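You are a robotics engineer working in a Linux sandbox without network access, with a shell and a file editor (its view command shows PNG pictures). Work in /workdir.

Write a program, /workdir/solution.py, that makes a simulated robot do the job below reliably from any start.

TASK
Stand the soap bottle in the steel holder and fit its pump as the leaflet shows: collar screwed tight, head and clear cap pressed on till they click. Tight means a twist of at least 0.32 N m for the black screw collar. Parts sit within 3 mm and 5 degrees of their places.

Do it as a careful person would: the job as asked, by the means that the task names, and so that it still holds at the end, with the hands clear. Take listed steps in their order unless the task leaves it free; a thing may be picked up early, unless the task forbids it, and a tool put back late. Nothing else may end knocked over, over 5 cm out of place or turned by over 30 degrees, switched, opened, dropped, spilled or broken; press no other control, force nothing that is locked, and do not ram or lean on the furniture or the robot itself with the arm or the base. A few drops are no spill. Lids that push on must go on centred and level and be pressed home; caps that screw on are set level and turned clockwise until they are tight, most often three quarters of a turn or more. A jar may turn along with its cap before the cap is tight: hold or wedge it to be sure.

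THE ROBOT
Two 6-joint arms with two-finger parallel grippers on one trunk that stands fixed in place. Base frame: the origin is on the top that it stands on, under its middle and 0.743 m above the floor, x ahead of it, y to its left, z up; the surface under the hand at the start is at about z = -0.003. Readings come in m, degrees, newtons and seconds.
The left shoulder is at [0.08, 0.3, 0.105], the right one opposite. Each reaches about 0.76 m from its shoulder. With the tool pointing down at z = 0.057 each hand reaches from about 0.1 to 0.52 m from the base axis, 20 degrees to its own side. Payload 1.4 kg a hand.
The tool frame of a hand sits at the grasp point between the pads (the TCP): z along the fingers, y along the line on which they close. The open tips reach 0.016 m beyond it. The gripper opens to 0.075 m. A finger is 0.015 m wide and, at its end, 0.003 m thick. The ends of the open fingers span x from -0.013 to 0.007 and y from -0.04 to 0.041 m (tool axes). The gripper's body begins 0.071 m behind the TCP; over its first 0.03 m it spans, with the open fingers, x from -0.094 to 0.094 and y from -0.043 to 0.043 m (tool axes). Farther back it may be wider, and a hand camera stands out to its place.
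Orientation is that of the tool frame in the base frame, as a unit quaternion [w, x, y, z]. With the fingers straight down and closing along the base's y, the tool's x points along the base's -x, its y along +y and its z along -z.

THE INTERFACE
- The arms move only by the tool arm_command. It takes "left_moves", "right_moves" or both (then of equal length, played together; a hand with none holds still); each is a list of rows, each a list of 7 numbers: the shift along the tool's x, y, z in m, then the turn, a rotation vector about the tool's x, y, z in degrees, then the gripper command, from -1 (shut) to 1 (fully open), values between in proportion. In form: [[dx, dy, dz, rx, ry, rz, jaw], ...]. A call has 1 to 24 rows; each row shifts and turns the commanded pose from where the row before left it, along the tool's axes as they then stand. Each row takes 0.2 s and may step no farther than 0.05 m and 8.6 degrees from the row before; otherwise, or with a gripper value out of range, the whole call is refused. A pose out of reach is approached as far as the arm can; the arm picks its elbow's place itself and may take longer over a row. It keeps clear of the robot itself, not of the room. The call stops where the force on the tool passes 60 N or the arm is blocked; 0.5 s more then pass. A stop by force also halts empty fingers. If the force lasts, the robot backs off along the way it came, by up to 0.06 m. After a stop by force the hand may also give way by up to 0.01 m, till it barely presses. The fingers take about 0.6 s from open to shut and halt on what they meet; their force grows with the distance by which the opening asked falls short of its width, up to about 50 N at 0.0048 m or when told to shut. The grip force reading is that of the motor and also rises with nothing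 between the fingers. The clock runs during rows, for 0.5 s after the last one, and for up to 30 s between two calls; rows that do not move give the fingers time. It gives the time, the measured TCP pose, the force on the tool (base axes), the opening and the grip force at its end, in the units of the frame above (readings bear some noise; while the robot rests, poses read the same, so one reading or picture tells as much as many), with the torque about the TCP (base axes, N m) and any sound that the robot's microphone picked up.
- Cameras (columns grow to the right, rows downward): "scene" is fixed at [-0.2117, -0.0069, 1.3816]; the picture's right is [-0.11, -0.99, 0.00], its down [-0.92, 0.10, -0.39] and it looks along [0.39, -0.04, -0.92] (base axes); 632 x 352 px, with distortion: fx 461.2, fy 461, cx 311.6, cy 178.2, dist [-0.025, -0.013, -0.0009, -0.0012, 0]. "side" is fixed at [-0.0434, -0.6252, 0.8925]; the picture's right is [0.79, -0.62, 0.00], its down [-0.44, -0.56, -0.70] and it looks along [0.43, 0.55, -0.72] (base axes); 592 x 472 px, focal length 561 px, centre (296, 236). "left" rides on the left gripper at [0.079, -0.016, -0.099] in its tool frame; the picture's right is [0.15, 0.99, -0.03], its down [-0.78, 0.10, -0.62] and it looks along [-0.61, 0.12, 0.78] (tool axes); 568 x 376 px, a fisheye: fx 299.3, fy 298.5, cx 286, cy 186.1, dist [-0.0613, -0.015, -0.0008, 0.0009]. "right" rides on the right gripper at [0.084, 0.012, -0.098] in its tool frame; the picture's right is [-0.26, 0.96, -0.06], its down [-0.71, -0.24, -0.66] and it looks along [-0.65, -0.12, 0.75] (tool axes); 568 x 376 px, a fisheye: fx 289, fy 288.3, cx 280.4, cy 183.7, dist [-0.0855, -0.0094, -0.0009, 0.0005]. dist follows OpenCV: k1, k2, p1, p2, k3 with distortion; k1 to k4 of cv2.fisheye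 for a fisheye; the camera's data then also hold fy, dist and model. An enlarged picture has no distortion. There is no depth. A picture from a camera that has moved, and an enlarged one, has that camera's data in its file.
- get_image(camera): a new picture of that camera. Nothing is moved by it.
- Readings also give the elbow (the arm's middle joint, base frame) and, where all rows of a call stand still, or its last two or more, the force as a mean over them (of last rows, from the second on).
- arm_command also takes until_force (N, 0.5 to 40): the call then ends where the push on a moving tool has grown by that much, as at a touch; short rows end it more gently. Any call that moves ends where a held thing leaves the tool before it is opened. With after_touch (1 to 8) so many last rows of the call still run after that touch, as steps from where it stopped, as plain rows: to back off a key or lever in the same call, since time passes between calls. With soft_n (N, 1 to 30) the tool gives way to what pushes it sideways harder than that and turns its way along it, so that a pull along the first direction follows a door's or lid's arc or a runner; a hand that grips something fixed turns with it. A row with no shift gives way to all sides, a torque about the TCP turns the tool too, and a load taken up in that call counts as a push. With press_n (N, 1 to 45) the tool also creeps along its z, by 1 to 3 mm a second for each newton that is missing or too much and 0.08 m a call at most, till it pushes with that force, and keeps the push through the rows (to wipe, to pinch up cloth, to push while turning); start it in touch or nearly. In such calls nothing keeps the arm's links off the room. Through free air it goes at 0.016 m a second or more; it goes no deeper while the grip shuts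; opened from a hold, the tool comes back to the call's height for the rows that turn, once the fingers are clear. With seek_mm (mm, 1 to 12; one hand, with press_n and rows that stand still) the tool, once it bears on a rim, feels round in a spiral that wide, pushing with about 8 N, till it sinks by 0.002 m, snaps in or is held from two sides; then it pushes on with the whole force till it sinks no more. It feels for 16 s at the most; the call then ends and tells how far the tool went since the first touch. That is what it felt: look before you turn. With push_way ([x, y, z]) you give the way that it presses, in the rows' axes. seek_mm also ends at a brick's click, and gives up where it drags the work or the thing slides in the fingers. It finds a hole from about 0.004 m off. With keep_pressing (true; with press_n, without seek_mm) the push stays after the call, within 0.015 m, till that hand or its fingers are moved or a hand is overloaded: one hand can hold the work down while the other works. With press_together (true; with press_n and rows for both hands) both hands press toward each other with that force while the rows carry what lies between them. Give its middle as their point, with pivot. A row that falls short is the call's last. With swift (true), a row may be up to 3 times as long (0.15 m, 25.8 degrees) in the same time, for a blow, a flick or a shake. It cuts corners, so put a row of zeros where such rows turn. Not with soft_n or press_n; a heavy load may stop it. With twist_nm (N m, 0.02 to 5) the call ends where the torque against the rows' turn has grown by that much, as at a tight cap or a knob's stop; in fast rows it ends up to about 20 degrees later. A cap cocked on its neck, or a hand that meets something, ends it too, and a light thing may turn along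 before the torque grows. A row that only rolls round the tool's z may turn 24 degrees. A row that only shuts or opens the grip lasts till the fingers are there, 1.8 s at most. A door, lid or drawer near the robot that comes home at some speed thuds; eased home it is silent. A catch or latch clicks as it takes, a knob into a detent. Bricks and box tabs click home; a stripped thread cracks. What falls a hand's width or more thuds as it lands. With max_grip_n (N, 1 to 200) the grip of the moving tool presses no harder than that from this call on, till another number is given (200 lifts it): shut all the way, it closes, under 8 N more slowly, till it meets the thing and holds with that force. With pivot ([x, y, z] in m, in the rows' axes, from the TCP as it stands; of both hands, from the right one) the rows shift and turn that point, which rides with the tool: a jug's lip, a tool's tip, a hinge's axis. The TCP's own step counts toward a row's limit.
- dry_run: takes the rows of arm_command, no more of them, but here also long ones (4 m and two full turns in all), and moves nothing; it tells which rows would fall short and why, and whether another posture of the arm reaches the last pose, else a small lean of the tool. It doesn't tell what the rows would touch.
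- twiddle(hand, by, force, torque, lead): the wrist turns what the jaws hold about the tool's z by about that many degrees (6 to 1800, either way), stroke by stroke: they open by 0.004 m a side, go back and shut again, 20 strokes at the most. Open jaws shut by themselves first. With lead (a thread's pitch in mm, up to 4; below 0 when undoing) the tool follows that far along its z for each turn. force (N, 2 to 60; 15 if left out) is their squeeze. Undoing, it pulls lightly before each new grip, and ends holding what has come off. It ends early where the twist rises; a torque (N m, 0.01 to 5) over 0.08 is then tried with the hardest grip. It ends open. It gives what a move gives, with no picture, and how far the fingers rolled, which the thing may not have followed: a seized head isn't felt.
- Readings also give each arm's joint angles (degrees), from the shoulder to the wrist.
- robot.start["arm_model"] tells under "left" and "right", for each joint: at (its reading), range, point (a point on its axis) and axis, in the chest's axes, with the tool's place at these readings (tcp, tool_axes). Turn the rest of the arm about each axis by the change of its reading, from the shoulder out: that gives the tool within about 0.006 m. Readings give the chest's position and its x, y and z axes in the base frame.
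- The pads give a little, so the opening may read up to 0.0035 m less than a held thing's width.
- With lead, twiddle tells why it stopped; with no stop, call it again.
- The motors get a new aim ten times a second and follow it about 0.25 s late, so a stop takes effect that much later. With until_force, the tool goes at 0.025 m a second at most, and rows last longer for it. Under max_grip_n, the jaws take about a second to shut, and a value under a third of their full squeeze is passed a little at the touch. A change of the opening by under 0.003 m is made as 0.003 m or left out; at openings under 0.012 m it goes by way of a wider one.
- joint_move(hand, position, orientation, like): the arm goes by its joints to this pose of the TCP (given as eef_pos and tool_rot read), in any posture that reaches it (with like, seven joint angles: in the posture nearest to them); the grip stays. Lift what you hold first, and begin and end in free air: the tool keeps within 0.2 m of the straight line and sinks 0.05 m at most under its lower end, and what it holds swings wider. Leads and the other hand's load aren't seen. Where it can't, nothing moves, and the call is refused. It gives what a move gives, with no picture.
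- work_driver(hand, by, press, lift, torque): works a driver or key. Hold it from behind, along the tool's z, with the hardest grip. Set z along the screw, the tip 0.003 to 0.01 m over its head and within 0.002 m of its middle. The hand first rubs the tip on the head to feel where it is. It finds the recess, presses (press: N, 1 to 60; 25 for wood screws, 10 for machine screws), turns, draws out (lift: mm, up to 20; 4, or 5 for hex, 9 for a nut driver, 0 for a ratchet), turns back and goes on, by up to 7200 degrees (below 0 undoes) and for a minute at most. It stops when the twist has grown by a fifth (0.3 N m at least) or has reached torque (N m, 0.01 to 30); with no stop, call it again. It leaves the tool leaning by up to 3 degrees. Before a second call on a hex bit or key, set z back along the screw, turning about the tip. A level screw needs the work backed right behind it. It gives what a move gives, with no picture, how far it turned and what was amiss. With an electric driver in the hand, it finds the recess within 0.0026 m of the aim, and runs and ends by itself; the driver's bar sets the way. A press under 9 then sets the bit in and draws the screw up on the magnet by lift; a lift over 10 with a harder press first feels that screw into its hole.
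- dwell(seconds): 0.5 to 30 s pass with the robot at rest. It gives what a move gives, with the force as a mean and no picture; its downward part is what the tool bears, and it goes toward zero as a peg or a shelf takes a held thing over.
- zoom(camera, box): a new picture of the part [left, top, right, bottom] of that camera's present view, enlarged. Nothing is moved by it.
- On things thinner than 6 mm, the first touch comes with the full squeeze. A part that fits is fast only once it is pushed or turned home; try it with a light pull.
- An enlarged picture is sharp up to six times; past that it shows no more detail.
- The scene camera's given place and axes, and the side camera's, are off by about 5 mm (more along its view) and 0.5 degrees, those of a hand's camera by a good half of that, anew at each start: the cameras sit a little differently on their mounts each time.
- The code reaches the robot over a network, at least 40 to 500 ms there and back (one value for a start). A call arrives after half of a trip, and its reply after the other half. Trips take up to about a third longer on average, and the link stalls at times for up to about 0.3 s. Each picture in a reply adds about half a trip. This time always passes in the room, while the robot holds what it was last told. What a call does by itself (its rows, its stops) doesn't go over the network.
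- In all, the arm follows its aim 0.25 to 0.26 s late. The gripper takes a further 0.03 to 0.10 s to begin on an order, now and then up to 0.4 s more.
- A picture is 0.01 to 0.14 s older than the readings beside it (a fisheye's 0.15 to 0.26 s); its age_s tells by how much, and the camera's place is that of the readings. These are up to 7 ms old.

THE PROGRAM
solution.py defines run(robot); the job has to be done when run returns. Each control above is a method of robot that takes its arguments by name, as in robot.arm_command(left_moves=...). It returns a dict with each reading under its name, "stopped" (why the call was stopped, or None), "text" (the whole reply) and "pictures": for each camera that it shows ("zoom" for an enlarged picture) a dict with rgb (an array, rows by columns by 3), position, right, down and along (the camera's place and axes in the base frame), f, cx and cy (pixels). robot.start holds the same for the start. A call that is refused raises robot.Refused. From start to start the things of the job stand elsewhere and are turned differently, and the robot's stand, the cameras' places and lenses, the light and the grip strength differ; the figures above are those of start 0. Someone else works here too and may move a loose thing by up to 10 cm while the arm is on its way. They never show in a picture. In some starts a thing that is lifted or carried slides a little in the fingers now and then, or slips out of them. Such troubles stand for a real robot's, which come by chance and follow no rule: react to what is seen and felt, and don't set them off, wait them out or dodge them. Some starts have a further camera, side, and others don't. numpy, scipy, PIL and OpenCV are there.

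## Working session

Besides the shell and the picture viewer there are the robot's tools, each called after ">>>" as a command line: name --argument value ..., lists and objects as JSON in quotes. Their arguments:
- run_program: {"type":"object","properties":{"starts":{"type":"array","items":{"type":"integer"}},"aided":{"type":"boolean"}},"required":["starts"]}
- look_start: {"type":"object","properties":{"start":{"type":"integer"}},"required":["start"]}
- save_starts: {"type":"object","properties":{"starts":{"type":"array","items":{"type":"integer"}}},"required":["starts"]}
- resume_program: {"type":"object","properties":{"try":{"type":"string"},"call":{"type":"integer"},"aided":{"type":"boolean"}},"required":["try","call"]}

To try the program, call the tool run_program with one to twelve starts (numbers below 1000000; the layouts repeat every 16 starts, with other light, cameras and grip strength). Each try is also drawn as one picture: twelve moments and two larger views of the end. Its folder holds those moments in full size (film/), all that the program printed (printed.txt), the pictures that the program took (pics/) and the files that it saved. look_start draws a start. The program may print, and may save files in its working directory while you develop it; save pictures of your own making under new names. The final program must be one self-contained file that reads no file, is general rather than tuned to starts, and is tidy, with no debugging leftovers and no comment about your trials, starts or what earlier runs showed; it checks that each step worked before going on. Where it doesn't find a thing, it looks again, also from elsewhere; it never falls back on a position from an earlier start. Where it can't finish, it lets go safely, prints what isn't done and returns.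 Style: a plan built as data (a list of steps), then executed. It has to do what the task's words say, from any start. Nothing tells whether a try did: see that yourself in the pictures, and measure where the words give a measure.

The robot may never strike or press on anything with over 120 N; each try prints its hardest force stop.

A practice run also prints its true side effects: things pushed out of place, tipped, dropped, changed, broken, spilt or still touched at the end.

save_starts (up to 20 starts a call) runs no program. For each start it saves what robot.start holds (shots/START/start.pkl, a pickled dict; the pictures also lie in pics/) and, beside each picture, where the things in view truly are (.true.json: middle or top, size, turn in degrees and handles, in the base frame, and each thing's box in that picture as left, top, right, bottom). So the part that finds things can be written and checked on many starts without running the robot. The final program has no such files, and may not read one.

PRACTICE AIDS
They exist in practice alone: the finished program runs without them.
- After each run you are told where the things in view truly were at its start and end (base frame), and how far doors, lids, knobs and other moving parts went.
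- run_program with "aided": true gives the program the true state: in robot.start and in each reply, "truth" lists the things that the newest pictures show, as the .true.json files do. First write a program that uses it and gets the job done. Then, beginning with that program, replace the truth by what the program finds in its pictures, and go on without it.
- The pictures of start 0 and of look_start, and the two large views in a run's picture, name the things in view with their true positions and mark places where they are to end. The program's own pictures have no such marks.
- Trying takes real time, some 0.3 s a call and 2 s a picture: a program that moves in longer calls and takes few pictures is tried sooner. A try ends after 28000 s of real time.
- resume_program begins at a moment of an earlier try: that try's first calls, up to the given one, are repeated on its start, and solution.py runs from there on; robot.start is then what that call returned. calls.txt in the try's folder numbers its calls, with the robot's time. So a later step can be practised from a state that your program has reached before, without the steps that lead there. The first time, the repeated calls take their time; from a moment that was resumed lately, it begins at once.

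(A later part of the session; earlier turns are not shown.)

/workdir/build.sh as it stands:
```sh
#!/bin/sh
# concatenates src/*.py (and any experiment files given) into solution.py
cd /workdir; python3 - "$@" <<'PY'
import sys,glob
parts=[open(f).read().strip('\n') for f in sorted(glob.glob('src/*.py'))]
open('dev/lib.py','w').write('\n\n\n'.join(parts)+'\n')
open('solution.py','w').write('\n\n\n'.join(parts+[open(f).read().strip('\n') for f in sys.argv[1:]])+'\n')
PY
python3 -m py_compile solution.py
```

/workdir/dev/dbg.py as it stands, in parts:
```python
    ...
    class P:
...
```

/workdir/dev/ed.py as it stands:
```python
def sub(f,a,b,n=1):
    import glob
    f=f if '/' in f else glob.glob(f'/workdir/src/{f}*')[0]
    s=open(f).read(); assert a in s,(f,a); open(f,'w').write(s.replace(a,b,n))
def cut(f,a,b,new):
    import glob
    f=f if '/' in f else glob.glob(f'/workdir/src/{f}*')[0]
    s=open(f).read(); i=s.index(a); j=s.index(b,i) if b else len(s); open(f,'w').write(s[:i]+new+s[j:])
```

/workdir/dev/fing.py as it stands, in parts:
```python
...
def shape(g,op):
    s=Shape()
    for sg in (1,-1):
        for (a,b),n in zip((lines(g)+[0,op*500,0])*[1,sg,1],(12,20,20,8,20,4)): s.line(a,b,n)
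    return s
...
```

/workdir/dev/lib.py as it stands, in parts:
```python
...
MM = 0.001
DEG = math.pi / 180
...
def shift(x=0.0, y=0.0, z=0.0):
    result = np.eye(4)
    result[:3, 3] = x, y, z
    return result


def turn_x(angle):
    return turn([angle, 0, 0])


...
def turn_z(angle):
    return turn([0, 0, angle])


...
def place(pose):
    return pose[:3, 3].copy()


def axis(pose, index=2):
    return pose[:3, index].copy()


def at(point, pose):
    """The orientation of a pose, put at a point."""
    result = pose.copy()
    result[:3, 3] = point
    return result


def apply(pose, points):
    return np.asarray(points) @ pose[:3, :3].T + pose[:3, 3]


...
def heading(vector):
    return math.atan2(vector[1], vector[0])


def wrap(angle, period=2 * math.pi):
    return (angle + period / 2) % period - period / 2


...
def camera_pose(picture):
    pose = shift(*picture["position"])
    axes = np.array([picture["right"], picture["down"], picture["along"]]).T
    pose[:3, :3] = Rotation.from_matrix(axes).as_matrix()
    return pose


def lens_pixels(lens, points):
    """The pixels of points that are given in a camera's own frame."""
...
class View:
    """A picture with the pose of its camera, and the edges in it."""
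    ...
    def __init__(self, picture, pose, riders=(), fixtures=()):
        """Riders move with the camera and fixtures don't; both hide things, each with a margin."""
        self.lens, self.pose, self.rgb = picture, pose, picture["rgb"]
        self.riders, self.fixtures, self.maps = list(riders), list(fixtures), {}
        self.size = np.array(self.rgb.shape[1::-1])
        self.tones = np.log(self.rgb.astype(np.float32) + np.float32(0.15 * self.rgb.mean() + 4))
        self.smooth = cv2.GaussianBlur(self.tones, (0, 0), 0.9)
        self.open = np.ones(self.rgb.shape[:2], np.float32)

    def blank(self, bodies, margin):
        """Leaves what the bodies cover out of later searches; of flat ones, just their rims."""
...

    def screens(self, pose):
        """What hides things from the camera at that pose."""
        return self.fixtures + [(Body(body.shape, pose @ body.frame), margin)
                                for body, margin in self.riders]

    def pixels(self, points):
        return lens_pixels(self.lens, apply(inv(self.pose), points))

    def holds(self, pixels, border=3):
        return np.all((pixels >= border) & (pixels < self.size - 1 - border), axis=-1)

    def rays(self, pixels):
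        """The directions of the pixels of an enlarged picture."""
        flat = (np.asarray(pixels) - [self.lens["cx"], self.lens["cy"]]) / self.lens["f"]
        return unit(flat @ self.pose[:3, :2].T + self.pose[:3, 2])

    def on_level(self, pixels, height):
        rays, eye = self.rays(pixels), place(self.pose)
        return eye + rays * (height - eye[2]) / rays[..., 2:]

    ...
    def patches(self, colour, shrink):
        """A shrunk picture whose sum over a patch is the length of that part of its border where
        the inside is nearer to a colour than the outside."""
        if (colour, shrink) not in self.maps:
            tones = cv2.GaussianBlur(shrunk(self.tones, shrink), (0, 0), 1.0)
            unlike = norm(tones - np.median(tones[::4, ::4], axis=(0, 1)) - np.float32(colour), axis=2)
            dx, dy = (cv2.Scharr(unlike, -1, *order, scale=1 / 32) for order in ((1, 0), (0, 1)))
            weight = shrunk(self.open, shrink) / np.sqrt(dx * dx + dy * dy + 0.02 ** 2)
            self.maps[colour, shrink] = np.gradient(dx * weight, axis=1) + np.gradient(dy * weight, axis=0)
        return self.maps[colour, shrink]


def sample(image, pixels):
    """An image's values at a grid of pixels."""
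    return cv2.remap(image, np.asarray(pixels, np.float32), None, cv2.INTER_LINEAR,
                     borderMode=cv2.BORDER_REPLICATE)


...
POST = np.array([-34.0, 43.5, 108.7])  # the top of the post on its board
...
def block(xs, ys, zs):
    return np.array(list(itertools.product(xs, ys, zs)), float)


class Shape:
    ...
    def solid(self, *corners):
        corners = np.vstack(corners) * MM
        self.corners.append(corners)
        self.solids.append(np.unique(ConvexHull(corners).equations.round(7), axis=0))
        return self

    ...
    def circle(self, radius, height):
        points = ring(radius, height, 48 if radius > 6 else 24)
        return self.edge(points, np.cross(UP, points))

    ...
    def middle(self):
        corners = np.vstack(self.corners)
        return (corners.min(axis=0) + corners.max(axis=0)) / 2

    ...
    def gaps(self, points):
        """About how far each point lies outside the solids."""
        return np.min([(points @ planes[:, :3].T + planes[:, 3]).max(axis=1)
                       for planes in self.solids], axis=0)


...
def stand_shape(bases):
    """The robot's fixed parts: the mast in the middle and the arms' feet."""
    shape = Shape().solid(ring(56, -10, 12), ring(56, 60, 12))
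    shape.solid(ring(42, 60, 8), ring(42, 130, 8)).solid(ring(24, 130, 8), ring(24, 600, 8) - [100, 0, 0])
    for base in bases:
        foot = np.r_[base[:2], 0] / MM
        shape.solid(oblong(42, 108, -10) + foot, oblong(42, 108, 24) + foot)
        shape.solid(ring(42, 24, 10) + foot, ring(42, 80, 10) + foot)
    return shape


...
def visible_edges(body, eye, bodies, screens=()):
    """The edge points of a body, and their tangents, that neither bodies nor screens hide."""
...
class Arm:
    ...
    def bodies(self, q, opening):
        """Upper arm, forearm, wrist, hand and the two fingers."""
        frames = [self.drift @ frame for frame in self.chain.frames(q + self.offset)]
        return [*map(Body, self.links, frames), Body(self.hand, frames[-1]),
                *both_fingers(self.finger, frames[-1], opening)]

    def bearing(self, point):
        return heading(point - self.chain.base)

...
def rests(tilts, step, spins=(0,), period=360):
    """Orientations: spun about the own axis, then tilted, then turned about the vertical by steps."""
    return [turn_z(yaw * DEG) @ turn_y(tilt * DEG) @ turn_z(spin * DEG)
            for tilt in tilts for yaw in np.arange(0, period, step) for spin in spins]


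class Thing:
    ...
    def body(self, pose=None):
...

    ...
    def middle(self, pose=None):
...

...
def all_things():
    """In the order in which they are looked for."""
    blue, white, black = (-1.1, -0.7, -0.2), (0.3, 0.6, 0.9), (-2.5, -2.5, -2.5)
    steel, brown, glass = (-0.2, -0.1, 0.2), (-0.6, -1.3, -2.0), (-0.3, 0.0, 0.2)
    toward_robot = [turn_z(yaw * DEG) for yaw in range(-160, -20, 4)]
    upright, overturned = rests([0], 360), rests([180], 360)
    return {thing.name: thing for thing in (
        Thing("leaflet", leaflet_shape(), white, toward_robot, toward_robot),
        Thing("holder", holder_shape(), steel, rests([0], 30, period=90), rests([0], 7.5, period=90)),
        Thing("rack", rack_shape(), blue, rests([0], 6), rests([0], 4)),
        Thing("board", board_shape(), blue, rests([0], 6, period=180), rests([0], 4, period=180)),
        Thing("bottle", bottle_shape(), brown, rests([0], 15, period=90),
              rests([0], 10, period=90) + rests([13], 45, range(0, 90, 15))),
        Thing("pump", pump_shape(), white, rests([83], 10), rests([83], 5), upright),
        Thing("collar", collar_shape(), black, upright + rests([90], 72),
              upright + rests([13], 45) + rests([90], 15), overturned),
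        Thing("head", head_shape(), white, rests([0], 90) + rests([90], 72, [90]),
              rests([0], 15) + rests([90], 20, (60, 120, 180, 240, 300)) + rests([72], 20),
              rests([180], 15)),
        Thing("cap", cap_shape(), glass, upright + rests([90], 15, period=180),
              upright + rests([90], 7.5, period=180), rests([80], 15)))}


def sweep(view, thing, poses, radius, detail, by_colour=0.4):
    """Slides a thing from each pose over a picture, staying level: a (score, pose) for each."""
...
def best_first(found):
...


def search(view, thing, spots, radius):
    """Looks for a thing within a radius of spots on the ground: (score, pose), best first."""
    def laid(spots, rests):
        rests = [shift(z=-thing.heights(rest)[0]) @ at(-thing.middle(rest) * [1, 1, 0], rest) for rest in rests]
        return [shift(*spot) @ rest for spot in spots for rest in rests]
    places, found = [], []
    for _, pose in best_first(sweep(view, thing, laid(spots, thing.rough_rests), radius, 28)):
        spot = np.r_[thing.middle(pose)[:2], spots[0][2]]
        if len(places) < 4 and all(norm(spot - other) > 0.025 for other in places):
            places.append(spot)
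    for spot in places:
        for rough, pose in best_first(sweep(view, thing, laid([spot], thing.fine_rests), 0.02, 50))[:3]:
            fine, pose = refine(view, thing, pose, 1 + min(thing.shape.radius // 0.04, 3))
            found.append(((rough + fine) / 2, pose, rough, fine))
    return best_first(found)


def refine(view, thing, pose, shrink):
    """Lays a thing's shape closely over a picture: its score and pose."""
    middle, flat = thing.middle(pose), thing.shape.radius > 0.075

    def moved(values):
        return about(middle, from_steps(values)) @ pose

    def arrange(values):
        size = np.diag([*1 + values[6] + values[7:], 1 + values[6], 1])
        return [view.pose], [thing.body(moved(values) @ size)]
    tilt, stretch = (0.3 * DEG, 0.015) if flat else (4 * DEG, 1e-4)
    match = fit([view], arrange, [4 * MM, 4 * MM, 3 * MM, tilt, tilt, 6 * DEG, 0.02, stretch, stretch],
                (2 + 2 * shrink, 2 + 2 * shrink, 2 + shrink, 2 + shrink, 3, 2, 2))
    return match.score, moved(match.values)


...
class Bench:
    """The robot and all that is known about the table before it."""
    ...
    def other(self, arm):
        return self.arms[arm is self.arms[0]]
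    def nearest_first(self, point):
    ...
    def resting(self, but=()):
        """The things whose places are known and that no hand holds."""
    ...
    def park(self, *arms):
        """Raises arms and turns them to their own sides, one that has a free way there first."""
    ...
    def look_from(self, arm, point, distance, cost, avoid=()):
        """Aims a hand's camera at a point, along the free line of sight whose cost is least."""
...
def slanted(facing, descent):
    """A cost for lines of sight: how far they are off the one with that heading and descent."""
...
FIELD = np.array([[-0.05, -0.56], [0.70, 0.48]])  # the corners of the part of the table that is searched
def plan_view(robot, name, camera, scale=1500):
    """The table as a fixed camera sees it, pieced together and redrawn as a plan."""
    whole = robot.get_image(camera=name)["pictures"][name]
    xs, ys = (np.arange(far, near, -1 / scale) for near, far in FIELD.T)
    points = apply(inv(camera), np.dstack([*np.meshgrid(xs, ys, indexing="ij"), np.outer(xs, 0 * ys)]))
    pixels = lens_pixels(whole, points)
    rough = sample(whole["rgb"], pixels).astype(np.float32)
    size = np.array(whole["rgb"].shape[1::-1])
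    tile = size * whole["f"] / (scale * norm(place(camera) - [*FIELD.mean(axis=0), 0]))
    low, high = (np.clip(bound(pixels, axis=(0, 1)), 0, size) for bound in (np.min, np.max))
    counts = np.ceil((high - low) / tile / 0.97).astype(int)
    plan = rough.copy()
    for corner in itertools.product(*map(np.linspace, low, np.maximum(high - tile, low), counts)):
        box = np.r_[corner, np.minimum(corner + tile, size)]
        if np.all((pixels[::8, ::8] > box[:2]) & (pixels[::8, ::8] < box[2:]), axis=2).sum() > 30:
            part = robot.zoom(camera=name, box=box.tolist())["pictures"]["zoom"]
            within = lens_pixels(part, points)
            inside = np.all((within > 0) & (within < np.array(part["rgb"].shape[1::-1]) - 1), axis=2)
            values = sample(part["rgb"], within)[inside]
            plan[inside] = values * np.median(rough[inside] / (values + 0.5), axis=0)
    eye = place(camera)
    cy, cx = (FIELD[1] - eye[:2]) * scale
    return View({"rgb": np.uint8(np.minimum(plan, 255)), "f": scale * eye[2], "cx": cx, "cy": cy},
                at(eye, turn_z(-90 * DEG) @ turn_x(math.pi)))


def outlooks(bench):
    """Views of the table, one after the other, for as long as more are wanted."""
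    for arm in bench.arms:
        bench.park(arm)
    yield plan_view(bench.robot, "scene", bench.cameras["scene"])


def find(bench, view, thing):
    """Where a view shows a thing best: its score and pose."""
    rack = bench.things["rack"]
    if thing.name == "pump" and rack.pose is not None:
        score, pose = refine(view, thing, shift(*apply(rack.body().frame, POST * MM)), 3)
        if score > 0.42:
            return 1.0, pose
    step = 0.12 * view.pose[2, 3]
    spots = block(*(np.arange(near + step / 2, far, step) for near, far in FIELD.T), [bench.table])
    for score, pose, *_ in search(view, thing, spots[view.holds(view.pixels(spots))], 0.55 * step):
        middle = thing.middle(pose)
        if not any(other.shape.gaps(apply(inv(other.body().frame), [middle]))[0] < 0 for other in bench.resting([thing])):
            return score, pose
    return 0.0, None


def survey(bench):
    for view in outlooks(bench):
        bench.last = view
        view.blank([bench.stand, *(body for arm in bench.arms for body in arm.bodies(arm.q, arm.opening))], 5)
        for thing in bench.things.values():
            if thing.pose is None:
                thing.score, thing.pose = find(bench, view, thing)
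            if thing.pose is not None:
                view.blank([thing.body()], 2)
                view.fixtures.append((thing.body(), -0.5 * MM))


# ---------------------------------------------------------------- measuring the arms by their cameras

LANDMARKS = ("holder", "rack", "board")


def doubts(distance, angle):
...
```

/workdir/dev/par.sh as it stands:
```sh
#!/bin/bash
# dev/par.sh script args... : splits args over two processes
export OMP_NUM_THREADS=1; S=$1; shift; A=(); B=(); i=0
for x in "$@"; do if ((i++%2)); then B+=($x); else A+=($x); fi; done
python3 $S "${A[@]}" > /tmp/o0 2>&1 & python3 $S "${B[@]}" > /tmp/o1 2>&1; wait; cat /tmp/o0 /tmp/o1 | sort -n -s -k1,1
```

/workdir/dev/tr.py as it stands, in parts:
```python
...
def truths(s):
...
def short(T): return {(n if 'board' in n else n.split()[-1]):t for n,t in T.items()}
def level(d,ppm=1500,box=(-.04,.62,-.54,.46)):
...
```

```bash
cd /workdir && cat > /tmp/e.py <<'E'
import sys; sys.path.insert(0,'dev')
from ed import *
cut('75','def outlooks(',None,'''def outlooks(bench):
    """Views of the table from one place after another, for as long as more are wanted."""
    def cleared(view):
        view.blank([bench.stand, *(body for arm in bench.arms for body in arm.bodies(arm.q, arm.opening)
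                                   if not view.riders or norm(place(view.pose) - place(arm.tool)) > 0.2)], 5)
        for thing in bench.resting():
            view.leave_out(thing.body())
        return view
    for name, camera in bench.cameras.items():
        bench.park(*bench.arms)
        yield cleared(plan_view(bench.robot, name, camera))
    for spot in block((0.38, 0.14), (-0.3, -0.01, 0.28), [bench.table]):
        arm = bench.nearest_first(spot)[0]
        bench.park(bench.other(arm))
        if bench.look_from(arm, spot, 0.36, slanted(arm.bearing(spot), 70 * DEG)):
            yield cleared(arm.view(spot, 0.2))


def sightings(bench, view, thing):
    """The places at which a view may show a thing: (score, pose), best first."""
    rack = bench.things["rack"]
    if thing.name == "pump" and rack.pose is not None:
        score, pose = refine(view, thing, shift(*apply(rack.body().frame, POST * MM)), 3)
        if score > 0.42:
            return [(1.0, pose, 1, score)]
    step = 0.12 * view.pose[2, 3]
    spots = block(*(np.arange(near + step / 2, far, step) for near, far in FIELD.T), [bench.table])
    others = [other.body() for other in bench.resting([thing])]
    return [entry for entry in search(view, thing, spots[view.holds(view.pixels(spots))], 0.55 * step)
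            if all(shape.gaps(apply(inv(frame), [thing.middle(entry[1])]))[0] > 0 for shape, frame in others)]


def survey(bench):
    for view in outlooks(bench):
        bench.last = view
        for thing in bench.things.values():
            if thing.pose is None:
                thing.score, thing.pose = sightings(bench, view, thing)[0][:2]
                view.leave_out(thing.body())
        return
''')
sub('30','''    def screens(self, pose):''','''    def leave_out(self, body):
        self.blank([body], 2)
        self.fixtures.append((body, -0.5 * MM))

    def screens(self, pose):''')
cut('60','    for spot in places:\n','def refine','''    for spot in places:
        tried = []
        for rough, pose in best_first(sweep(view, thing, laid([spot], thing.fine_rests), 0.02, 50))[:3]:
            fine, pose = refine(view, thing, pose, 1 + min(thing.shape.radius // 0.04, 3))
            tried.append(((rough + fine) / 2, pose, rough, fine))
        found.append(best_first(tried)[0])
    return best_first(found)


''')
sub('60','if len(places) < 4 and','if len(places) < 6 and')
sub('60','''rests([0], 15, period=90),
              rests([0], 10, period=90) + rests([13], 45, range(0, 90, 15))),''','''rests([0], 15, period=90) + rests([90], 15),
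              rests([0], 10, period=90) + rests([13], 45, range(0, 90, 15)) + rests([90], 7.5)),''')
E
python3 /tmp/e.py && ./build.sh dev/dbg.py dev/x15.py; cat > dev/sv.py <<'E'
"""offline survey test; args 0..29"""
import sys,time,os; sys.path.insert(0,'dev')
from tr import *
import lib
NM=dict(rack='bottle board',board='cap board')
FS=sorted(glob.glob('runs/02[78]*/data.pkl'))
def load(s):
    if s<16:
        d=pickle.load(open(f'data/survey{s}.pkl','rb'));T=short(truths(s));v=level(d,box=(-.05,.7,-.56,.48));Q=[d['q']['left'],d['q']['right']];T={n:T[NM.get(n,n)] for n in all_things()}
    else:
        d=pickle.load(open(FS[s-16],'rb'));T=d['truth0'];v=View(d['plan']['pic'],d['plan']['T']);Q=d['q'];s=int(FS[s-16].split('start')[1].split('/')[0])
    class R: start=dict(pickle.load(open(f'shots/{s%16}/start.pkl','rb')))
    b=Bench(R)
    for a,q in zip(b.arms,Q): a.q=a.parked=np.array(q)
    lib.plan_view=lambda *a:v
    return s,b,next(outlooks(b)),T
if __name__=='__main__':
  for k in map(int,sys.argv[1:]):
    s,b,v,T=load(k);o=[];t0=time.time()
    for n,t in b.things.items():
        f=sightings(b,v,t);tr=T[n];c=np.array(tr['centre'])
        if n=='leaflet': c=apply(at(c,turn_z(tr['yaw']*DEG)),-np.array(tr['size'])/2)
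        ok=[norm(((place(x[1]) if n=='leaflet' else apply(x[1],t.shape.middle))-c)[:2])<.036 for x in f]
        good=[x for x,g in zip(f,ok) if g];bad=[x for x,g in zip(f,ok) if not g]
        o.append('%s %s%s/%s'%(n[:3],'' if ok[:1]==[True] else '!!',*['%d'%(100*x[0][0]) if x else '-' for x in (good,bad)]))
        if good: t.pose=good[0][1];v.leave_out(t.body())
    print(k,s,*o,'%.0fs'%(time.time()-t0),flush=True)
E
time dev/par.sh dev/sv.py $(seq 0 29)
```

```text
0 0 lea 63/58 hol 78/19 rac 80/60 boa 95/- bot 70/37 pum 100/- col 77/35 hea 65/49 cap 42/38 19s
1 1 lea 66/54 hol 79/23 rac 78/52 boa 69/- bot 69/46 pum 100/- col 75/31 hea 75/41 cap 55/31 20s
2 2 lea 60/44 hol 43/21 rac 70/58 boa 88/- bot 65/40 pum 100/- col 65/37 hea 65/42 cap 40/30 19s
3 3 lea 72/57 hol 77/21 rac 74/54 boa 72/41 bot 69/43 pum 100/- col 80/38 hea 49/44 cap 54/29 20s
4 4 lea 65/56 hol 60/25 rac 75/66 boa 89/51 bot 68/60 pum 100/- col 69/27 hea 72/52 cap 52/26 23s
5 5 lea 61/54 hol 69/26 rac 71/57 boa 78/40 bot 76/41 pum 100/- col 70/45 hea 67/45 cap !!37/39 18s
6 6 lea 69/57 hol 70/27 rac 70/63 boa 86/- bot 68/43 pum 100/- col 69/42 hea 63/58 cap 51/31 24s
7 7 lea 60/48 hol 51/22 rac 79/61 boa 82/- bot 76/46 pum 100/- col 71/46 hea 64/51 cap 49/30 24s
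8 8 lea 72/62 hol 63/24 rac 86/60 boa 91/30 bot 65/42 pum 100/- col 71/32 hea 76/50 cap 66/29 18s
9 9 lea 67/65 hol 66/25 rac 85/60 boa 70/61 bot 67/49 pum 100/- col 65/34 hea 72/48 cap 48/44 24s
10 10 lea 63/60 hol 58/23 rac 80/60 boa 81/- bot 65/42 pum 100/- col 73/44 hea 67/51 cap 50/47 23s
11 11 lea 74/59 hol 78/22 rac 74/58 boa 85/- bot 64/39 pum 100/- col 72/30 hea 51/43 cap 53/44 18s
12 12 lea 77/54 hol 80/26 rac 74/63 boa 96/38 bot 69/39 pum 100/- col 72/38 hea 70/58 cap 61/42 24s
13 13 lea 68/56 hol 81/34 rac 72/60 boa 82/35 bot 63/46 pum 100/- col 72/64 hea 66/56 cap !!45/54 23s
14 14 lea 70/61 hol 47/22 rac 70/58 boa 85/- bot 55/36 pum 100/- col 72/30 hea 70/52 cap 41/27 28s
15 15 lea 71/44 hol 81/21 rac 70/64 boa 86/28 bot 64/58 pum 100/- col 66/34 hea !!49/62 cap 62/29 18s
16 16 lea 61/51 hol 80/23 rac 78/67 boa 95/- bot 66/40 pum 100/- col 73/47 hea 59/51 cap 44/37 18s
17 30 lea 64/64 hol 36/22 rac 64/62 boa 88/28 bot 55/48 pum 100/- col 75/43 hea 71/40 cap 38/37 25s
18 17 lea 70/55 hol 73/25 rac 79/53 boa 72/45 bot 66/47 pum 100/- col 78/40 hea 76/43 cap 48/30 22s
19 18 lea 60/44 hol 44/21 rac 71/57 boa 84/35 bot 74/46 pum 100/- col 64/42 hea 65/48 cap 48/29 24s
20 19 lea 71/60 hol 76/23 rac 78/57 boa 89/- bot 73/38 pum 100/- col 79/41 hea 48/39 cap 63/32 27s
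21 20 lea 70/58 hol 68/24 rac 74/66 boa 97/44 bot 51/44 pum 100/- col 70/33 hea 72/51 cap 52/33 18s
22 21 lea !!55/75 hol 80/24 rac 73/69 boa 82/66 bot 63/49 pum 100/- col 71/36 hea 66/44 cap 54/30 25s
23 22 lea 65/58 hol 65/23 rac 72/61 boa 81/- bot 63/40 pum 100/- col 67/39 hea 64/58 cap 52/31 27s
24 23 lea 59/49 hol 55/22 rac 88/59 boa 85/- bot 73/42 pum 100/- col 70/31 hea 64/50 cap 34/26 24s
25 24 lea 65/61 hol 39/24 rac 85/65 boa 89/45 bot 59/40 pum 100/- col 66/55 hea 73/45 cap 47/28 24s
26 25 lea 60/60 hol 63/22 rac 76/56 boa 84/46 bot 72/37 pum 100/- col 63/38 hea 72/39 cap 47/32 17s
27 29 lea 61/60 hol 69/26 rac 75/52 boa 78/51 bot 67/42 pum 100/- col 74/41 hea 59/34 cap 48/32 23s
28 31 lea 59/55 hol 74/28 rac 71/71 boa 85/47 bot 63/55 pum 100/- col 67/40 hea !!47/60 cap 60/39 23s
29 46 lea 72/69 hol 57/27 rac 65/58 boa 67/49 bot 56/45 pum 100/- col 74/39 hea 66/40 cap !!38/40 25s
real	5m49.450s
user	11m20.439s
sys	0m9.667s
```

```bash
cd /workdir && cat > /tmp/e.py <<'E'
import sys; sys.path.insert(0,'dev')
from ed import *
sub('dev/sv.py',"        if good: t.pose","""        for tag,x in (('F',bad),('T',good)):
            if bad and x and (not good or bad[0][0]>good[0][0]-.06) and (tag=='F' or not ok[0]) and n!='rack':
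                im=v.rgb.copy();B=t.body(x[0][1]);P=v.pixels(apply(B.frame,visible_edges(B,place(v.pose),[B],v.screens(v.pose))[0]));r=220 if n=='leaflet' else 110 if n=='bottle' else 75
                im=cv2.resize(cv2.getRectSubPix(im,(2*r,2*r),tuple(P.mean(0))),(200,200),interpolation=cv2.INTER_AREA)
                for u in ((P-P.mean(0))*100/r+100)[::2]: cv2.circle(im,tuple(u.astype(int)),0,(255,0,0),-1)
                cv2.putText(im,'%d %s %s %d %d'%(s,n[:3],tag,x[0][2]*100,x[0][3]*100),(2,14),0,.5,(255,255,0));cv2.imwrite(f'/tmp/fp/{n}_{k}_{tag}.png',im[...,::-1])
        if good: t.pose""")
E
python3 /tmp/e.py; rm -rf /tmp/fp; mkdir -p /tmp/fp; dev/par.sh dev/sv.py 0 5 6 9 10 13 15 17 22 26 28 29 >/dev/null; python3 - <<'E'
import glob,cv2,numpy as np
f=sorted(glob.glob('/tmp/fp/*'));ims=[cv2.imread(x) for x in f];ims+=[ims[0]*0]*(-len(ims)%9)
cv2.imwrite('/workdir/v/a.png',np.vstack([np.hstack(ims[i:i+9]) for i in range(0,len(ims),9)]))
E
```

```text
(no output)
```

View /workdir/v/a.png

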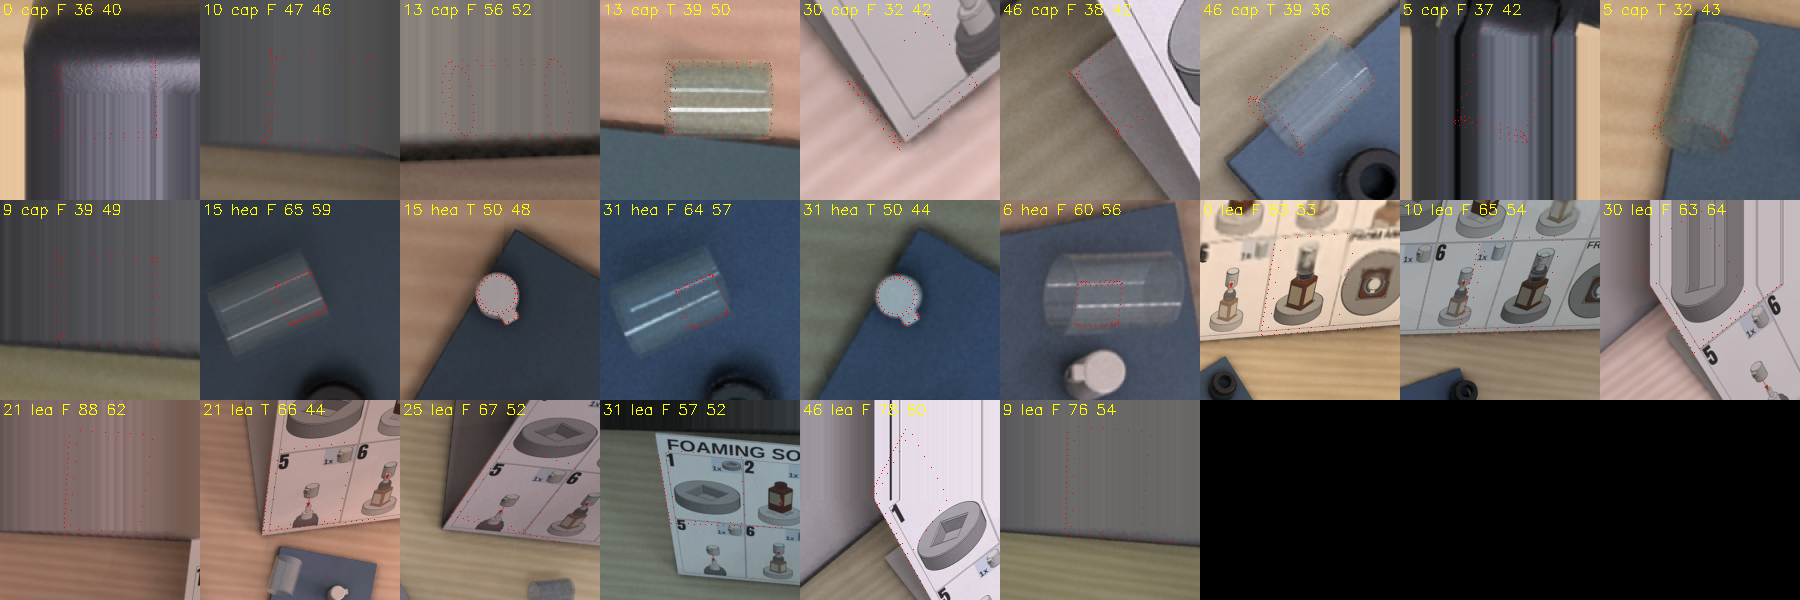

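```bash
cd /workdir && cat > /tmp/e.py <<'E'
import sys; sys.path.insert(0,'dev')
from ed import *
cut('75','    eye = place(camera)\n','def outlooks','''    return level_view(plan, place(camera), scale, np.all((pixels > 0) & (pixels < size - 1), axis=2))


def level_view(plan, eye, scale, shown):
    """A plan of the table as the view of a camera that looks straight down."""
    plan[~shown] = np.median(plan[shown], axis=0)
    cy, cx = (FIELD[1] - eye[:2]) * scale
    view = View({"rgb": np.uint8(np.minimum(plan, 255)), "f": scale * eye[2], "cx": cx, "cy": cy},
                at(eye, turn_z(-90 * DEG) @ turn_x(math.pi)))
    view.open = cv2.erode(np.float32(shown), None, iterations=6)
    return view


''')
cut('75','def sightings(','def survey','''def pump_in_post(bench, view, pose):
    """The score and pose of the pump in the post of a rack that stands at a pose."""
    post = apply(bench.things["rack"].body(pose).frame, POST * MM)
    return refine(view, bench.things["pump"], shift(*post), 3)


def backing(bench, view, thing, pose):
    """How much, besides its edges, speaks for a thing being at a pose (0 to 1)."""
    frame, points = thing.body(pose).frame, thing.shape.points
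    tone = view.tone(apply(frame, 0.6 * points + 0.4 * points.mean(axis=0)))
    if thing.name == "rack":
        return pump_in_post(bench, view, pose)[0]
    if thing.name == "leaflet":
        beside = block(range(-70, -10, 5), (2, 5), (0,)), block(range(20, 100, 5), (-20, -8), (0,))
        return min(1, *(4 * norm(view.tone(apply(frame, patch * MM)) - tone) for patch in beside))
    return math.exp(-norm(tone - view.ground_tone - thing.colour)) if thing.shape.opaque else 0.5


def sightings(bench, view, thing):
    """The places at which a view may show a thing: (score, pose), best first."""
    if thing.name == "pump" and bench.things["rack"].pose is not None:
        score, pose = pump_in_post(bench, view, bench.things["rack"].pose)
        if score > 0.42:
            return [(1.0, pose, 1, score)]
    step = 0.12 * view.pose[2, 3]
    spots = block(*(np.arange(near + step / 2, far, step) for near, far in FIELD.T), [bench.table])
    others = [other.body() for other in bench.resting([thing])]
    return best_first(
        (0.7 * score + 0.3 * backing(bench, view, thing, pose), pose, score, backing(bench, view, thing, pose))
        for score, pose, *_ in search(view, thing, spots[view.holds(view.pixels(spots))], 0.55 * step)
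        if all(shape.gaps(apply(inv(frame), [thing.middle(pose)]))[0] > 0 for shape, frame in others))


''')
sub('30','''        self.open = np.ones''','''        self.ground_tone = np.median(self.tones[::4, ::4], axis=(0, 1))
        self.open = np.ones''')
sub('30','norm(tones - np.median(tones[::4, ::4], axis=(0, 1)) - np.float32(colour), axis=2)','norm(tones - self.ground_tone - np.float32(colour), axis=2)')
sub('30','''    def rays(self''','''    def tone(self, points):
        """The middling colour at some points, in logarithms."""
        return np.median(sample(self.smooth, [self.pixels(points)])[0], axis=0)

    def rays(self''')
sub('40','''    for base in bases:
        foot''','''    shape.solid(block((-185, -90), (-58, 58), (690, 790)))
    for base in bases:
        foot''')
sub('dev/sv.py',"    lib.plan_view=","""    L=d['lens'] if 'lens' in d else d['start']['pictures']['scene'];H,W=v.rgb.shape[:2]
    px=lens_pixels(L,apply(inv(camera_pose(L)),v.on_level(np.dstack(np.meshgrid(np.arange(W),np.arange(H))),0)))
    v=level_view(v.rgb.copy(),place(v.pose),1500,np.all((px>0)&(px<np.array(L['rgb'].shape[1::-1])-1),axis=2))
    lib.plan_view=""")
sub('dev/sv.py',"'%d'%(100*x[0][0]) if x","'%d,%d'%(100*x[0][2],100*x[0][3]) if x")
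sub('dev/sv.py',"o.append('%s %s%s/%s'%(n[:3],","n!='pump' and o.append('%s%s%s/%s'%(n[:2],")
E
python3 /tmp/e.py; ./build.sh dev/dbg.py dev/x15.py; rm -f /tmp/fp/*; dev/par.sh dev/sv.py $(seq 0 29) | cut -d' ' -f2-10
```

```text
0 le63,100/55,44 ho78,86/19,73 ra80,59/60,12 bo95,75/- bo70,44/37,26 co77,9/35,3 he65,50/37,70 ca42,50/27,50
1 le66,100/54,100 ho79,69/22,77 ra78,68/52,10 bo69,53/- bo69,37/46,24 co74,6/31,0 he75,67/41,29 ca55,50/31,50
2 le60,100/40,22 ho43,85/21,73 ra70,53/58,3 bo88,67/- bo65,39/40,18 co65,3/37,3 he65,64/39,30 ca40,50/30,50
3 le72,100/57,21 ho77,69/20,73 ra74,65/53,10 bo72,47/- bo69,32/43,11 co80,8/34,0 he49,60/37,76 ca54,50/21,50
4 le65,88/56,100 ho60,84/20,70 ra75,74/66,10 bo89,62/51,30 bo67,40/38,26 co69,8/27,1 he72,46/52,23 ca52,50/26,50
5 le61,66/49,86 ho69,83/20,72 ra71,59/57,13 bo78,66/- bo76,48/41,27 co70,9/40,2 he67,39/34,61 ca!!37,50/42,50
6 le69,100/48,100 ho72,70/25,73 ra70,60/63,25 bo86,53/- bo68,47/43,27 co69,9/42,3 he63,56/58,28 ca51,50/31,50
7 le60,60/32,100 ho51,84/21,84 ra79,63/61,17 bo82,61/- bo76,48/46,25 co71,7/46,4 he64,41/51,26 ca49,50/30,50
8 le72,100/62,100 ho63,84/24,73 ra86,62/60,13 bo91,59/30,30 bo65,44/42,24 co71,8/32,3 he76,36/30,74 ca66,50/26,50
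9 le67,100/65,73 ho65,91/23,82 ra85,64/61,0 bo71,57/61,45 bo67,59/49,18 co65,9/34,1 he72,60/48,19 ca48,50/44,50
10 le63,100/60,50 ho59,85/23,72 ra80,57/60,5 bo81,66/- bo65,45/42,10 co73,7/43,6 he67,61/51,22 ca50,50/47,50
11 le74,100/37,100 ho79,82/22,74 ra74,61/58,6 bo85,55/- bo64,39/39,27 co72,5/30,1 he51,57/43,27 ca53,50/44,50
12 le77,100/54,23 ho80,80/26,71 ra74,61/63,24 bo96,54/38,58 bo69,26/39,23 co72,6/38,1 he70,58/58,30 ca60,50/42,50
13 le68,100/55,100 ho80,80/34,74 ra72,60/60,13 bo82,57/35,55 bo63,52/45,19 co72,5/64,1 he65,56/56,33 ca!!45,50/53,50
14 le70,100/51,100 ho47,80/22,72 ra70,56/57,20 bo85,60/- bo55,32/37,23 co72,7/30,1 he70,61/52,28 ca41,50/27,50
15 le71,100/31,67 ho81,89/20,74 ra70,61/64,38 bo86,77/28,27 bo64,60/57,23 co66,8/34,2 he!!49,48/62,20 ca62,50/29,50
16 le61,100/45,95 ho80,84/23,64 ra78,62/67,14 bo95,61/- bo66,35/40,23 co73,7/37,3 he59,60/50,41 ca44,50/37,50
30 le!!64,39/64,100 ho36,73/22,73 ra64,47/62,19 bo88,68/28,33 bo55,52/48,14 co75,9/43,5 he71,34/40,43 ca38,50/37,50
17 le70,100/55,67 ho73,86/25,71 ra79,63/54,4 bo72,46/45,57 bo66,47/47,27 co78,7/40,3 he76,59/40,43 ca48,50/30,50
18 le60,80/41,61 ho42,78/21,74 ra71,61/57,1 bo84,63/36,34 bo74,60/46,17 co64,3/42,4 he65,58/49,30 ca48,50/29,50
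19 le71,100/60,100 ho76,84/23,69 ra78,63/57,11 bo89,61/- bo73,40/36,22 co79,9/41,2 he48,67/39,44 ca63,50/32,50
20 le70,100/57,82 ho69,61/24,72 ra74,74/66,16 bo97,51/44,29 bo51,44/44,23 co70,7/33,5 he72,67/51,29 ca52,50/33,50
21 le!!55,100/75,65 ho81,81/24,84 ra73,66/69,0 bo83,48/66,41 bo63,41/49,15 co71,7/36,1 he66,54/44,38 ca54,50/30,50
22 le65,100/37,100 ho65,83/23,75 ra72,59/61,22 bo81,68/- bo63,44/37,40 co67,11/38,1 he64,44/58,22 ca52,50/26,50
23 le59,63/43,100 ho54,88/22,74 ra88,60/59,7 bo85,63/- bo73,50/42,27 co70,9/30,1 he64,38/50,21 ca37,50/26,50
24 le65,68/43,69 ho39,79/24,73 ra85,56/65,17 bo89,71/45,57 bo59,46/40,27 co66,8/55,1 he73,30/39,36 ca47,50/26,50
25 le60,100/60,97 ho63,84/22,75 ra76,64/56,14 bo84,71/46,68 bo72,50/37,32 co63,12/38,1 he72,43/39,36 ca47,50/32,50
29 le61,100/60,88 ho69,77/26,69 ra75,51/52,6 bo78,54/51,61 bo67,49/42,23 co74,5/41,4 he59,47/33,40 ca48,50/32,50
31 le59,100/36,100 ho75,71/28,56 ra71,60/71,25 bo85,54/47,60 bo63,40/55,33 co67,4/40,1 he!!47,62/60,31 ca60,50/39,50
46 le72,100/69,100 ho57,80/21,71 ra65,62/58,10 bo67,50/49,51 bo58,35/45,24 co74,5/39,5 he66,53/40,29 ca!!37,50/40,50
```

```bash
cd /workdir && cat > /tmp/e.py <<'E'
import sys; sys.path.insert(0,'dev')
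from ed import *
cut('75','    others = [other.body()','def survey','''    others, found = [other.body() for other in bench.resting([thing])], []
    for score, pose, *_ in search(view, thing, spots[view.holds(view.pixels(spots))], 0.55 * step):
        if all(shape.gaps(apply(inv(frame), [thing.middle(pose)]))[0] > 0 for shape, frame in others):
            found.append((0.7 * score + 0.3 * backing(bench, view, thing, pose), pose, score, backing(bench, view, thing, pose)))
    return best_first(entry for entry in found
                      if min(norm(place(entry[1]) - arm.chain.base) for arm in bench.arms) < 0.575)


''')
sub('dev/sv.py',"        if good: t.pose=good[0][1];","        if good: t.pose=good[0][1];P=t.shape.points;print(n,*(v.tone(apply(t.pose,.6*P+.4*P.mean(0)))-v.ground_tone),file=open('/tmp/tones','a'));")
E
python3 /tmp/e.py; ./build.sh dev/dbg.py dev/x15.py; rm -f /tmp/fp/* /tmp/tones; dev/par.sh dev/sv.py $(seq 0 29) | cut -d' ' -f2,3,9,10 | tr '\n' '|';  python3 - <<'E'
import glob,cv2,numpy as np
D={}
for l in open('/tmp/tones'): n,*v=l.split();D.setdefault(n,[]).append(list(map(float,v)))
for n,v in D.items(): v=np.array(v);print('\n',n,v.mean(0).round(2),v.mean(1).std().round(2),(v-v.mean(1)[:,None]).std(0).round(2),end='')
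f=sorted(glob.glob('/tmp/fp/*'));ims=[cv2.imread(x) for x in f];ims+=[ims[0]*0]*(-len(ims)%9)
cv2.imwrite('/workdir/v/a.png',np.vstack([np.hstack(ims[i:i+9]) for i in range(0,len(ims),9)]))
E
```

```text
0 le63,100/55,44 he65,50/37,70 ca42,50/27,50|1 le66,100/54,100 he75,67/41,29 ca55,50/31,50|2 le60,100/40,22 he65,64/39,30 ca40,50/30,50|3 le72,100/57,21 he49,60/37,76 ca54,50/21,50|4 le65,88/48,100 he72,46/52,23 ca52,50/26,50|5 le61,66/49,86 he67,39/34,61 ca!!37,50/42,50|6 le69,100/48,100 he63,56/58,28 ca51,50/31,50|7 le60,60/32,100 he64,41/51,26 ca49,50/30,50|8 le72,100/62,100 he76,36/30,74 ca66,50/26,50|9 le67,100/- he72,60/48,19 ca48,50/31,50|10 le63,100/60,50 he67,61/51,22 ca50,50/33,50|11 le74,100/50,39 he51,57/43,27 ca53,50/44,50|12 le77,100/54,23 he70,58/58,30 ca60,50/42,50|13 le68,100/33,87 he65,56/56,33 ca45,50/-|14 le70,100/48,100 he70,61/52,28 ca41,50/26,50|15 le71,100/31,67 he!!49,48/62,20 ca62,50/29,50|16 le61,100/45,95 he59,60/50,41 ca44,50/31,50|30 le64,39/52,43 he71,34/40,43 ca38,50/37,50|17 le70,100/55,67 he76,59/40,43 ca48,50/30,50|18 le60,80/41,61 he65,58/49,30 ca48,50/29,50|19 le71,100/60,100 he48,67/39,44 ca63,50/32,50|20 le70,100/57,82 he72,67/51,29 ca52,50/33,50|21 le55,100/43,85 he66,54/44,38 ca54,50/30,50|22 le65,100/37,100 he64,44/58,22 ca52,50/26,50|23 le59,63/43,100 he64,38/50,21 ca37,50/26,50|24 le65,68/43,69 he73,30/39,36 ca47,50/26,50|25 le60,100/60,97 he72,43/39,36 ca47,50/32,50|29 le61,100/52,47 he59,47/33,40 ca48,50/32,50|31 le59,100/55,3 he!!47,62/60,31 ca60,50/39,50|46 le72,100/59,81 he66,53/40,29 ca37,50/36,50|
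 leaflet [0.17 0.24 0.36] 0.1 [0.02 0.03 0.03]
 holder [-0.11 -0.02  0.14] 0.11 [0.02 0.02 0.03]
 rack [-0.76 -0.56 -0.27] 0.09 [0.03 0.03 0.03]
 board [-0.67 -0.44 -0.14] 0.09 [0.03 0.03 0.03]
 bottle [-0.6  -0.92 -1.3 ] 0.13 [0.08 0.07 0.12]
 pump [0.04 0.11 0.25] 0.09 [0.02 0.02 0.03]
 collar [-1.15 -1.03 -0.84] 0.17 [0.04 0.03 0.05]
 head [0.17 0.24 0.38] 0.13 [0.02 0.02 0.03]
 cap [-0.3  -0.14  0.03] 0.1 [0.03 0.02 0.04]
```

View /workdir/v/a.png

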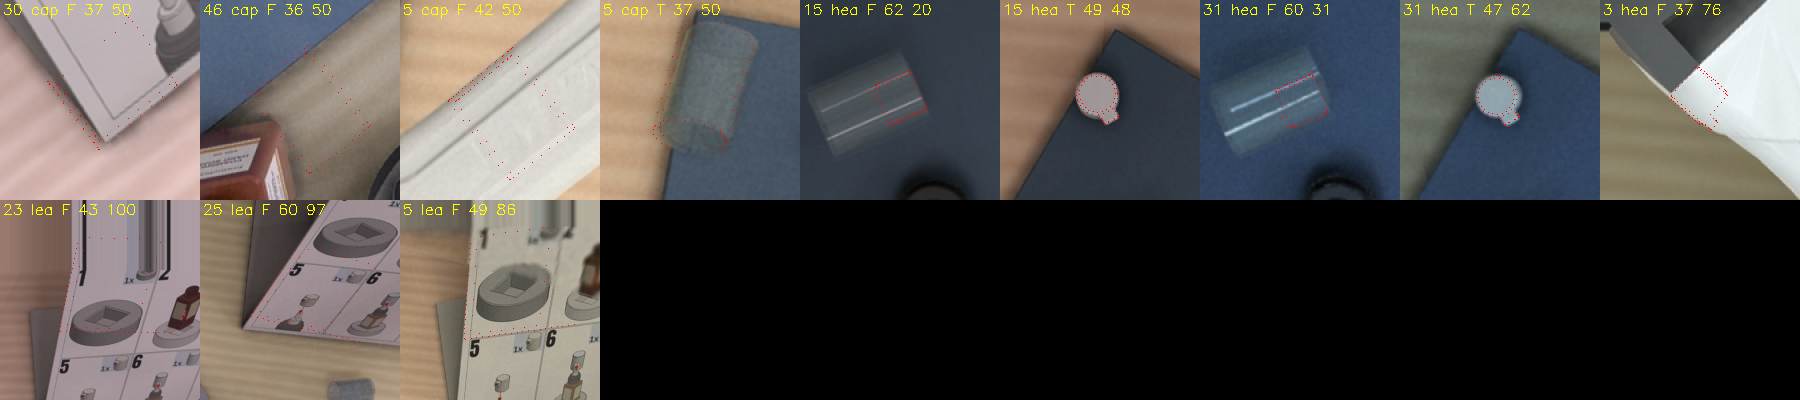

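```bash
cd /workdir && cat > /tmp/e.py <<'E'
import sys; sys.path.insert(0,'dev')
from ed import *
cut('75','def backing(','def sightings','''def likeness(tone, other, lightness=0.35):
    """How alike two colours are (0 to 1); their hues count for more than their lightness."""
    apart = np.subtract(tone, other)
    return 1 / (1 + (apart.mean() / lightness) ** 2 + (apart.std() / 0.06) ** 2)


def backing(bench, view, thing, pose):
    """How much, besides its edges, speaks for a thing being at a pose (0 to 1)."""
    if thing.name == "rack":
        return pump_in_post(bench, view, pose)[0]
    frame, points = thing.body(pose).frame, thing.shape.points
    tone = view.tone(apply(frame, 0.6 * points + 0.4 * points.mean(axis=0)))
    signs = [likeness(tone - view.ground_tone, thing.colour)]
    if thing.name == "leaflet":  # the paper has to end at this corner
        beside = block(range(-70, -10, 5), (2, 5), (0,)), block(range(20, 100, 5), (-20, -8), (0,))
        signs += [np.std(view.tone(apply(frame, patch * MM)) - tone) / 0.06 for patch in beside]
    return min(signs)


''')
sub('75','def likeness(tone, other, lightness=0.35):','def likeness(tone, other):');sub('75','/ lightness)','/ 0.35)')
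sub('60','''    blue, white, black = (-1.1, -0.7, -0.2), (0.3, 0.6, 0.9), (-2.5, -2.5, -2.5)
    steel, brown, glass = (-0.2, -0.1, 0.2), (-0.6, -1.3, -2.0), (-0.3, 0.0, 0.2)''','''    blue, white, black = (-0.7, -0.48, -0.18), (0.17, 0.24, 0.37), (-1.15, -1.03, -0.84)
    steel, brown, glass = (-0.11, -0.02, 0.14), (-0.6, -0.92, -1.3), (-0.3, -0.14, 0.03)''')
sub('30','self.ground_tone - np.float32(colour), axis=2)','self.ground_tone - 1.7 * np.float32(colour), axis=2)')
sub('dev/sv.py',"'%d,%d'%(100*x[0][2],100*x[0][3]) if x","'%d'%(100*x[0][0]) if x")
sub('dev/sv.py',"        for tag,x in","        if n=='leaflet': o[-1]+='(%d,%d)'%(norm((place(f[0][1])-c)[:2])*1000,wrap(heading(axis(f[0][1],0))-tr['yaw']*DEG)/DEG)\n        for tag,x in")
E
python3 /tmp/e.py; ./build.sh dev/dbg.py dev/x15.py; rm -f /tmp/fp/* /tmp/tones; dev/par.sh dev/sv.py $(seq 0 29) | cut -d' ' -f2-10
```

```text
0 le!!50/66(115,-1) ho85/34 ra74/45 bo87/- bo60/27 co64/36 he73/37 ca61/37
1 le70/39(9,0) ho77/23 ra75/39 bo73/- bo64/34 co74/23 he72/35 ca62/36
2 le70/33(7,0) ho55/37 ra65/41 bo84/- bo54/29 co57/35 he69/37 ca61/45
3 le77/45(12,0) ho78/27 ra71/40 bo73/- bo55/31 co75/25 he61/42 ca53/33
4 le74/-(1,-2) ho68/31 ra75/49 bo92/- bo50/28 co73/21 he79/43 ca61/26
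5 le66/39(12,0) ho75/21 ra67/44 bo81/- bo76/30 co74/40 he69/46 ca52/41
6 le72/41(12,0) ho76/24 ra67/52 bo86/- bo59/35 co74/39 he71/49 ca60/43
7 le63/35(15,-2) ho58/35 ra75/48 bo82/- bo66/33 co73/45 he67/43 ca61/38
8 le77/45(3,0) ho71/24 ra79/46 bo93/- bo72/30 co77/35 he75/42 ca73/31
9 le69/-(9,0) ho66/20 ra79/38 bo71/- bo50/28 co67/26 he68/37 ca56/32
10 le68/50(11,0) ho65/24 ra73/43 bo79/- bo65/30 co81/55 he67/41 ca52/48
11 le80/46(8,0) ho84/24 ra70/41 bo85/- bo67/29 co66/23 he65/38 ca64/57
12 le78/38(10,0) ho82/22 ra70/51 bo92/32 bo49/29 co65/36 he74/51 ca69/41
13 le60/41(8,0) ho82/42 ra69/45 bo75/30 bo45/22 co69/47 he65/53 ca30/28
14 le77/62(4,0) ho60/23 ra66/46 bo84/- bo50/26 co76/24 he75/46 ca58/26
15 le73/32(10,0) ho77/21 ra68/56 bo79/- bo57/29 co66/27 he53/47 ca58/41
16 le59/36(6,0) ho83/34 ra73/51 bo96/- bo59/21 co70/38 he68/47 ca58/35
30 le61/38(2,0) ho40/23 ra59/49 bo78/23 bo42/35 co73/47 he67/39 ca49/37
17 le64/52(23,0) ho79/23 ra74/38 bo68/35 bo71/33 co77/37 he74/36 ca44/42
18 le67/42(11,-2) ho47/23 ra68/41 bo83/- bo55/33 co54/45 he67/47 ca66/28
19 le66/44(4,0) ho70/29 ra73/43 bo74/- bo65/27 co64/34 he45/40 ca61/40
20 le70/44(3,0) ho69/38 ra75/51 bo92/- bo57/32 co76/20 he73/44 ca63/38
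21 le72/32(4,0) ho85/22 ra72/42 bo81/- bo58/30 co77/31 he75/47 ca!!-/38
22 le72/42(18,0) ho69/27 ra68/49 bo85/- bo59/34 co63/29 he72/47 ca60/29
23 le64/36(15,-2) ho65/23 ra80/44 bo85/- bo59/30 co72/23 he67/40 ca48/30
24 le68/39(13,0) ho49/24 ra76/50 bo85/49 bo66/29 co71/41 he66/38 ca55/40
25 le64/64(33,-7) ho67/22 ra73/46 bo85/57 bo54/27 co60/31 he73/37 ca63/34
29 le68/37(4,0) ho69/26 ra68/42 bo82/41 bo61/30 co70/44 he68/36 ca64/31
31 le68/39(1,0) ho79/32 ra68/57 bo86/38 bo69/35 co64/32 he59/51 ca60/25
46 le74/43(16,0) ho63/26 ra64/44 bo68/56 bo!!-/32 co70/39 he74/40 ca52/39
```

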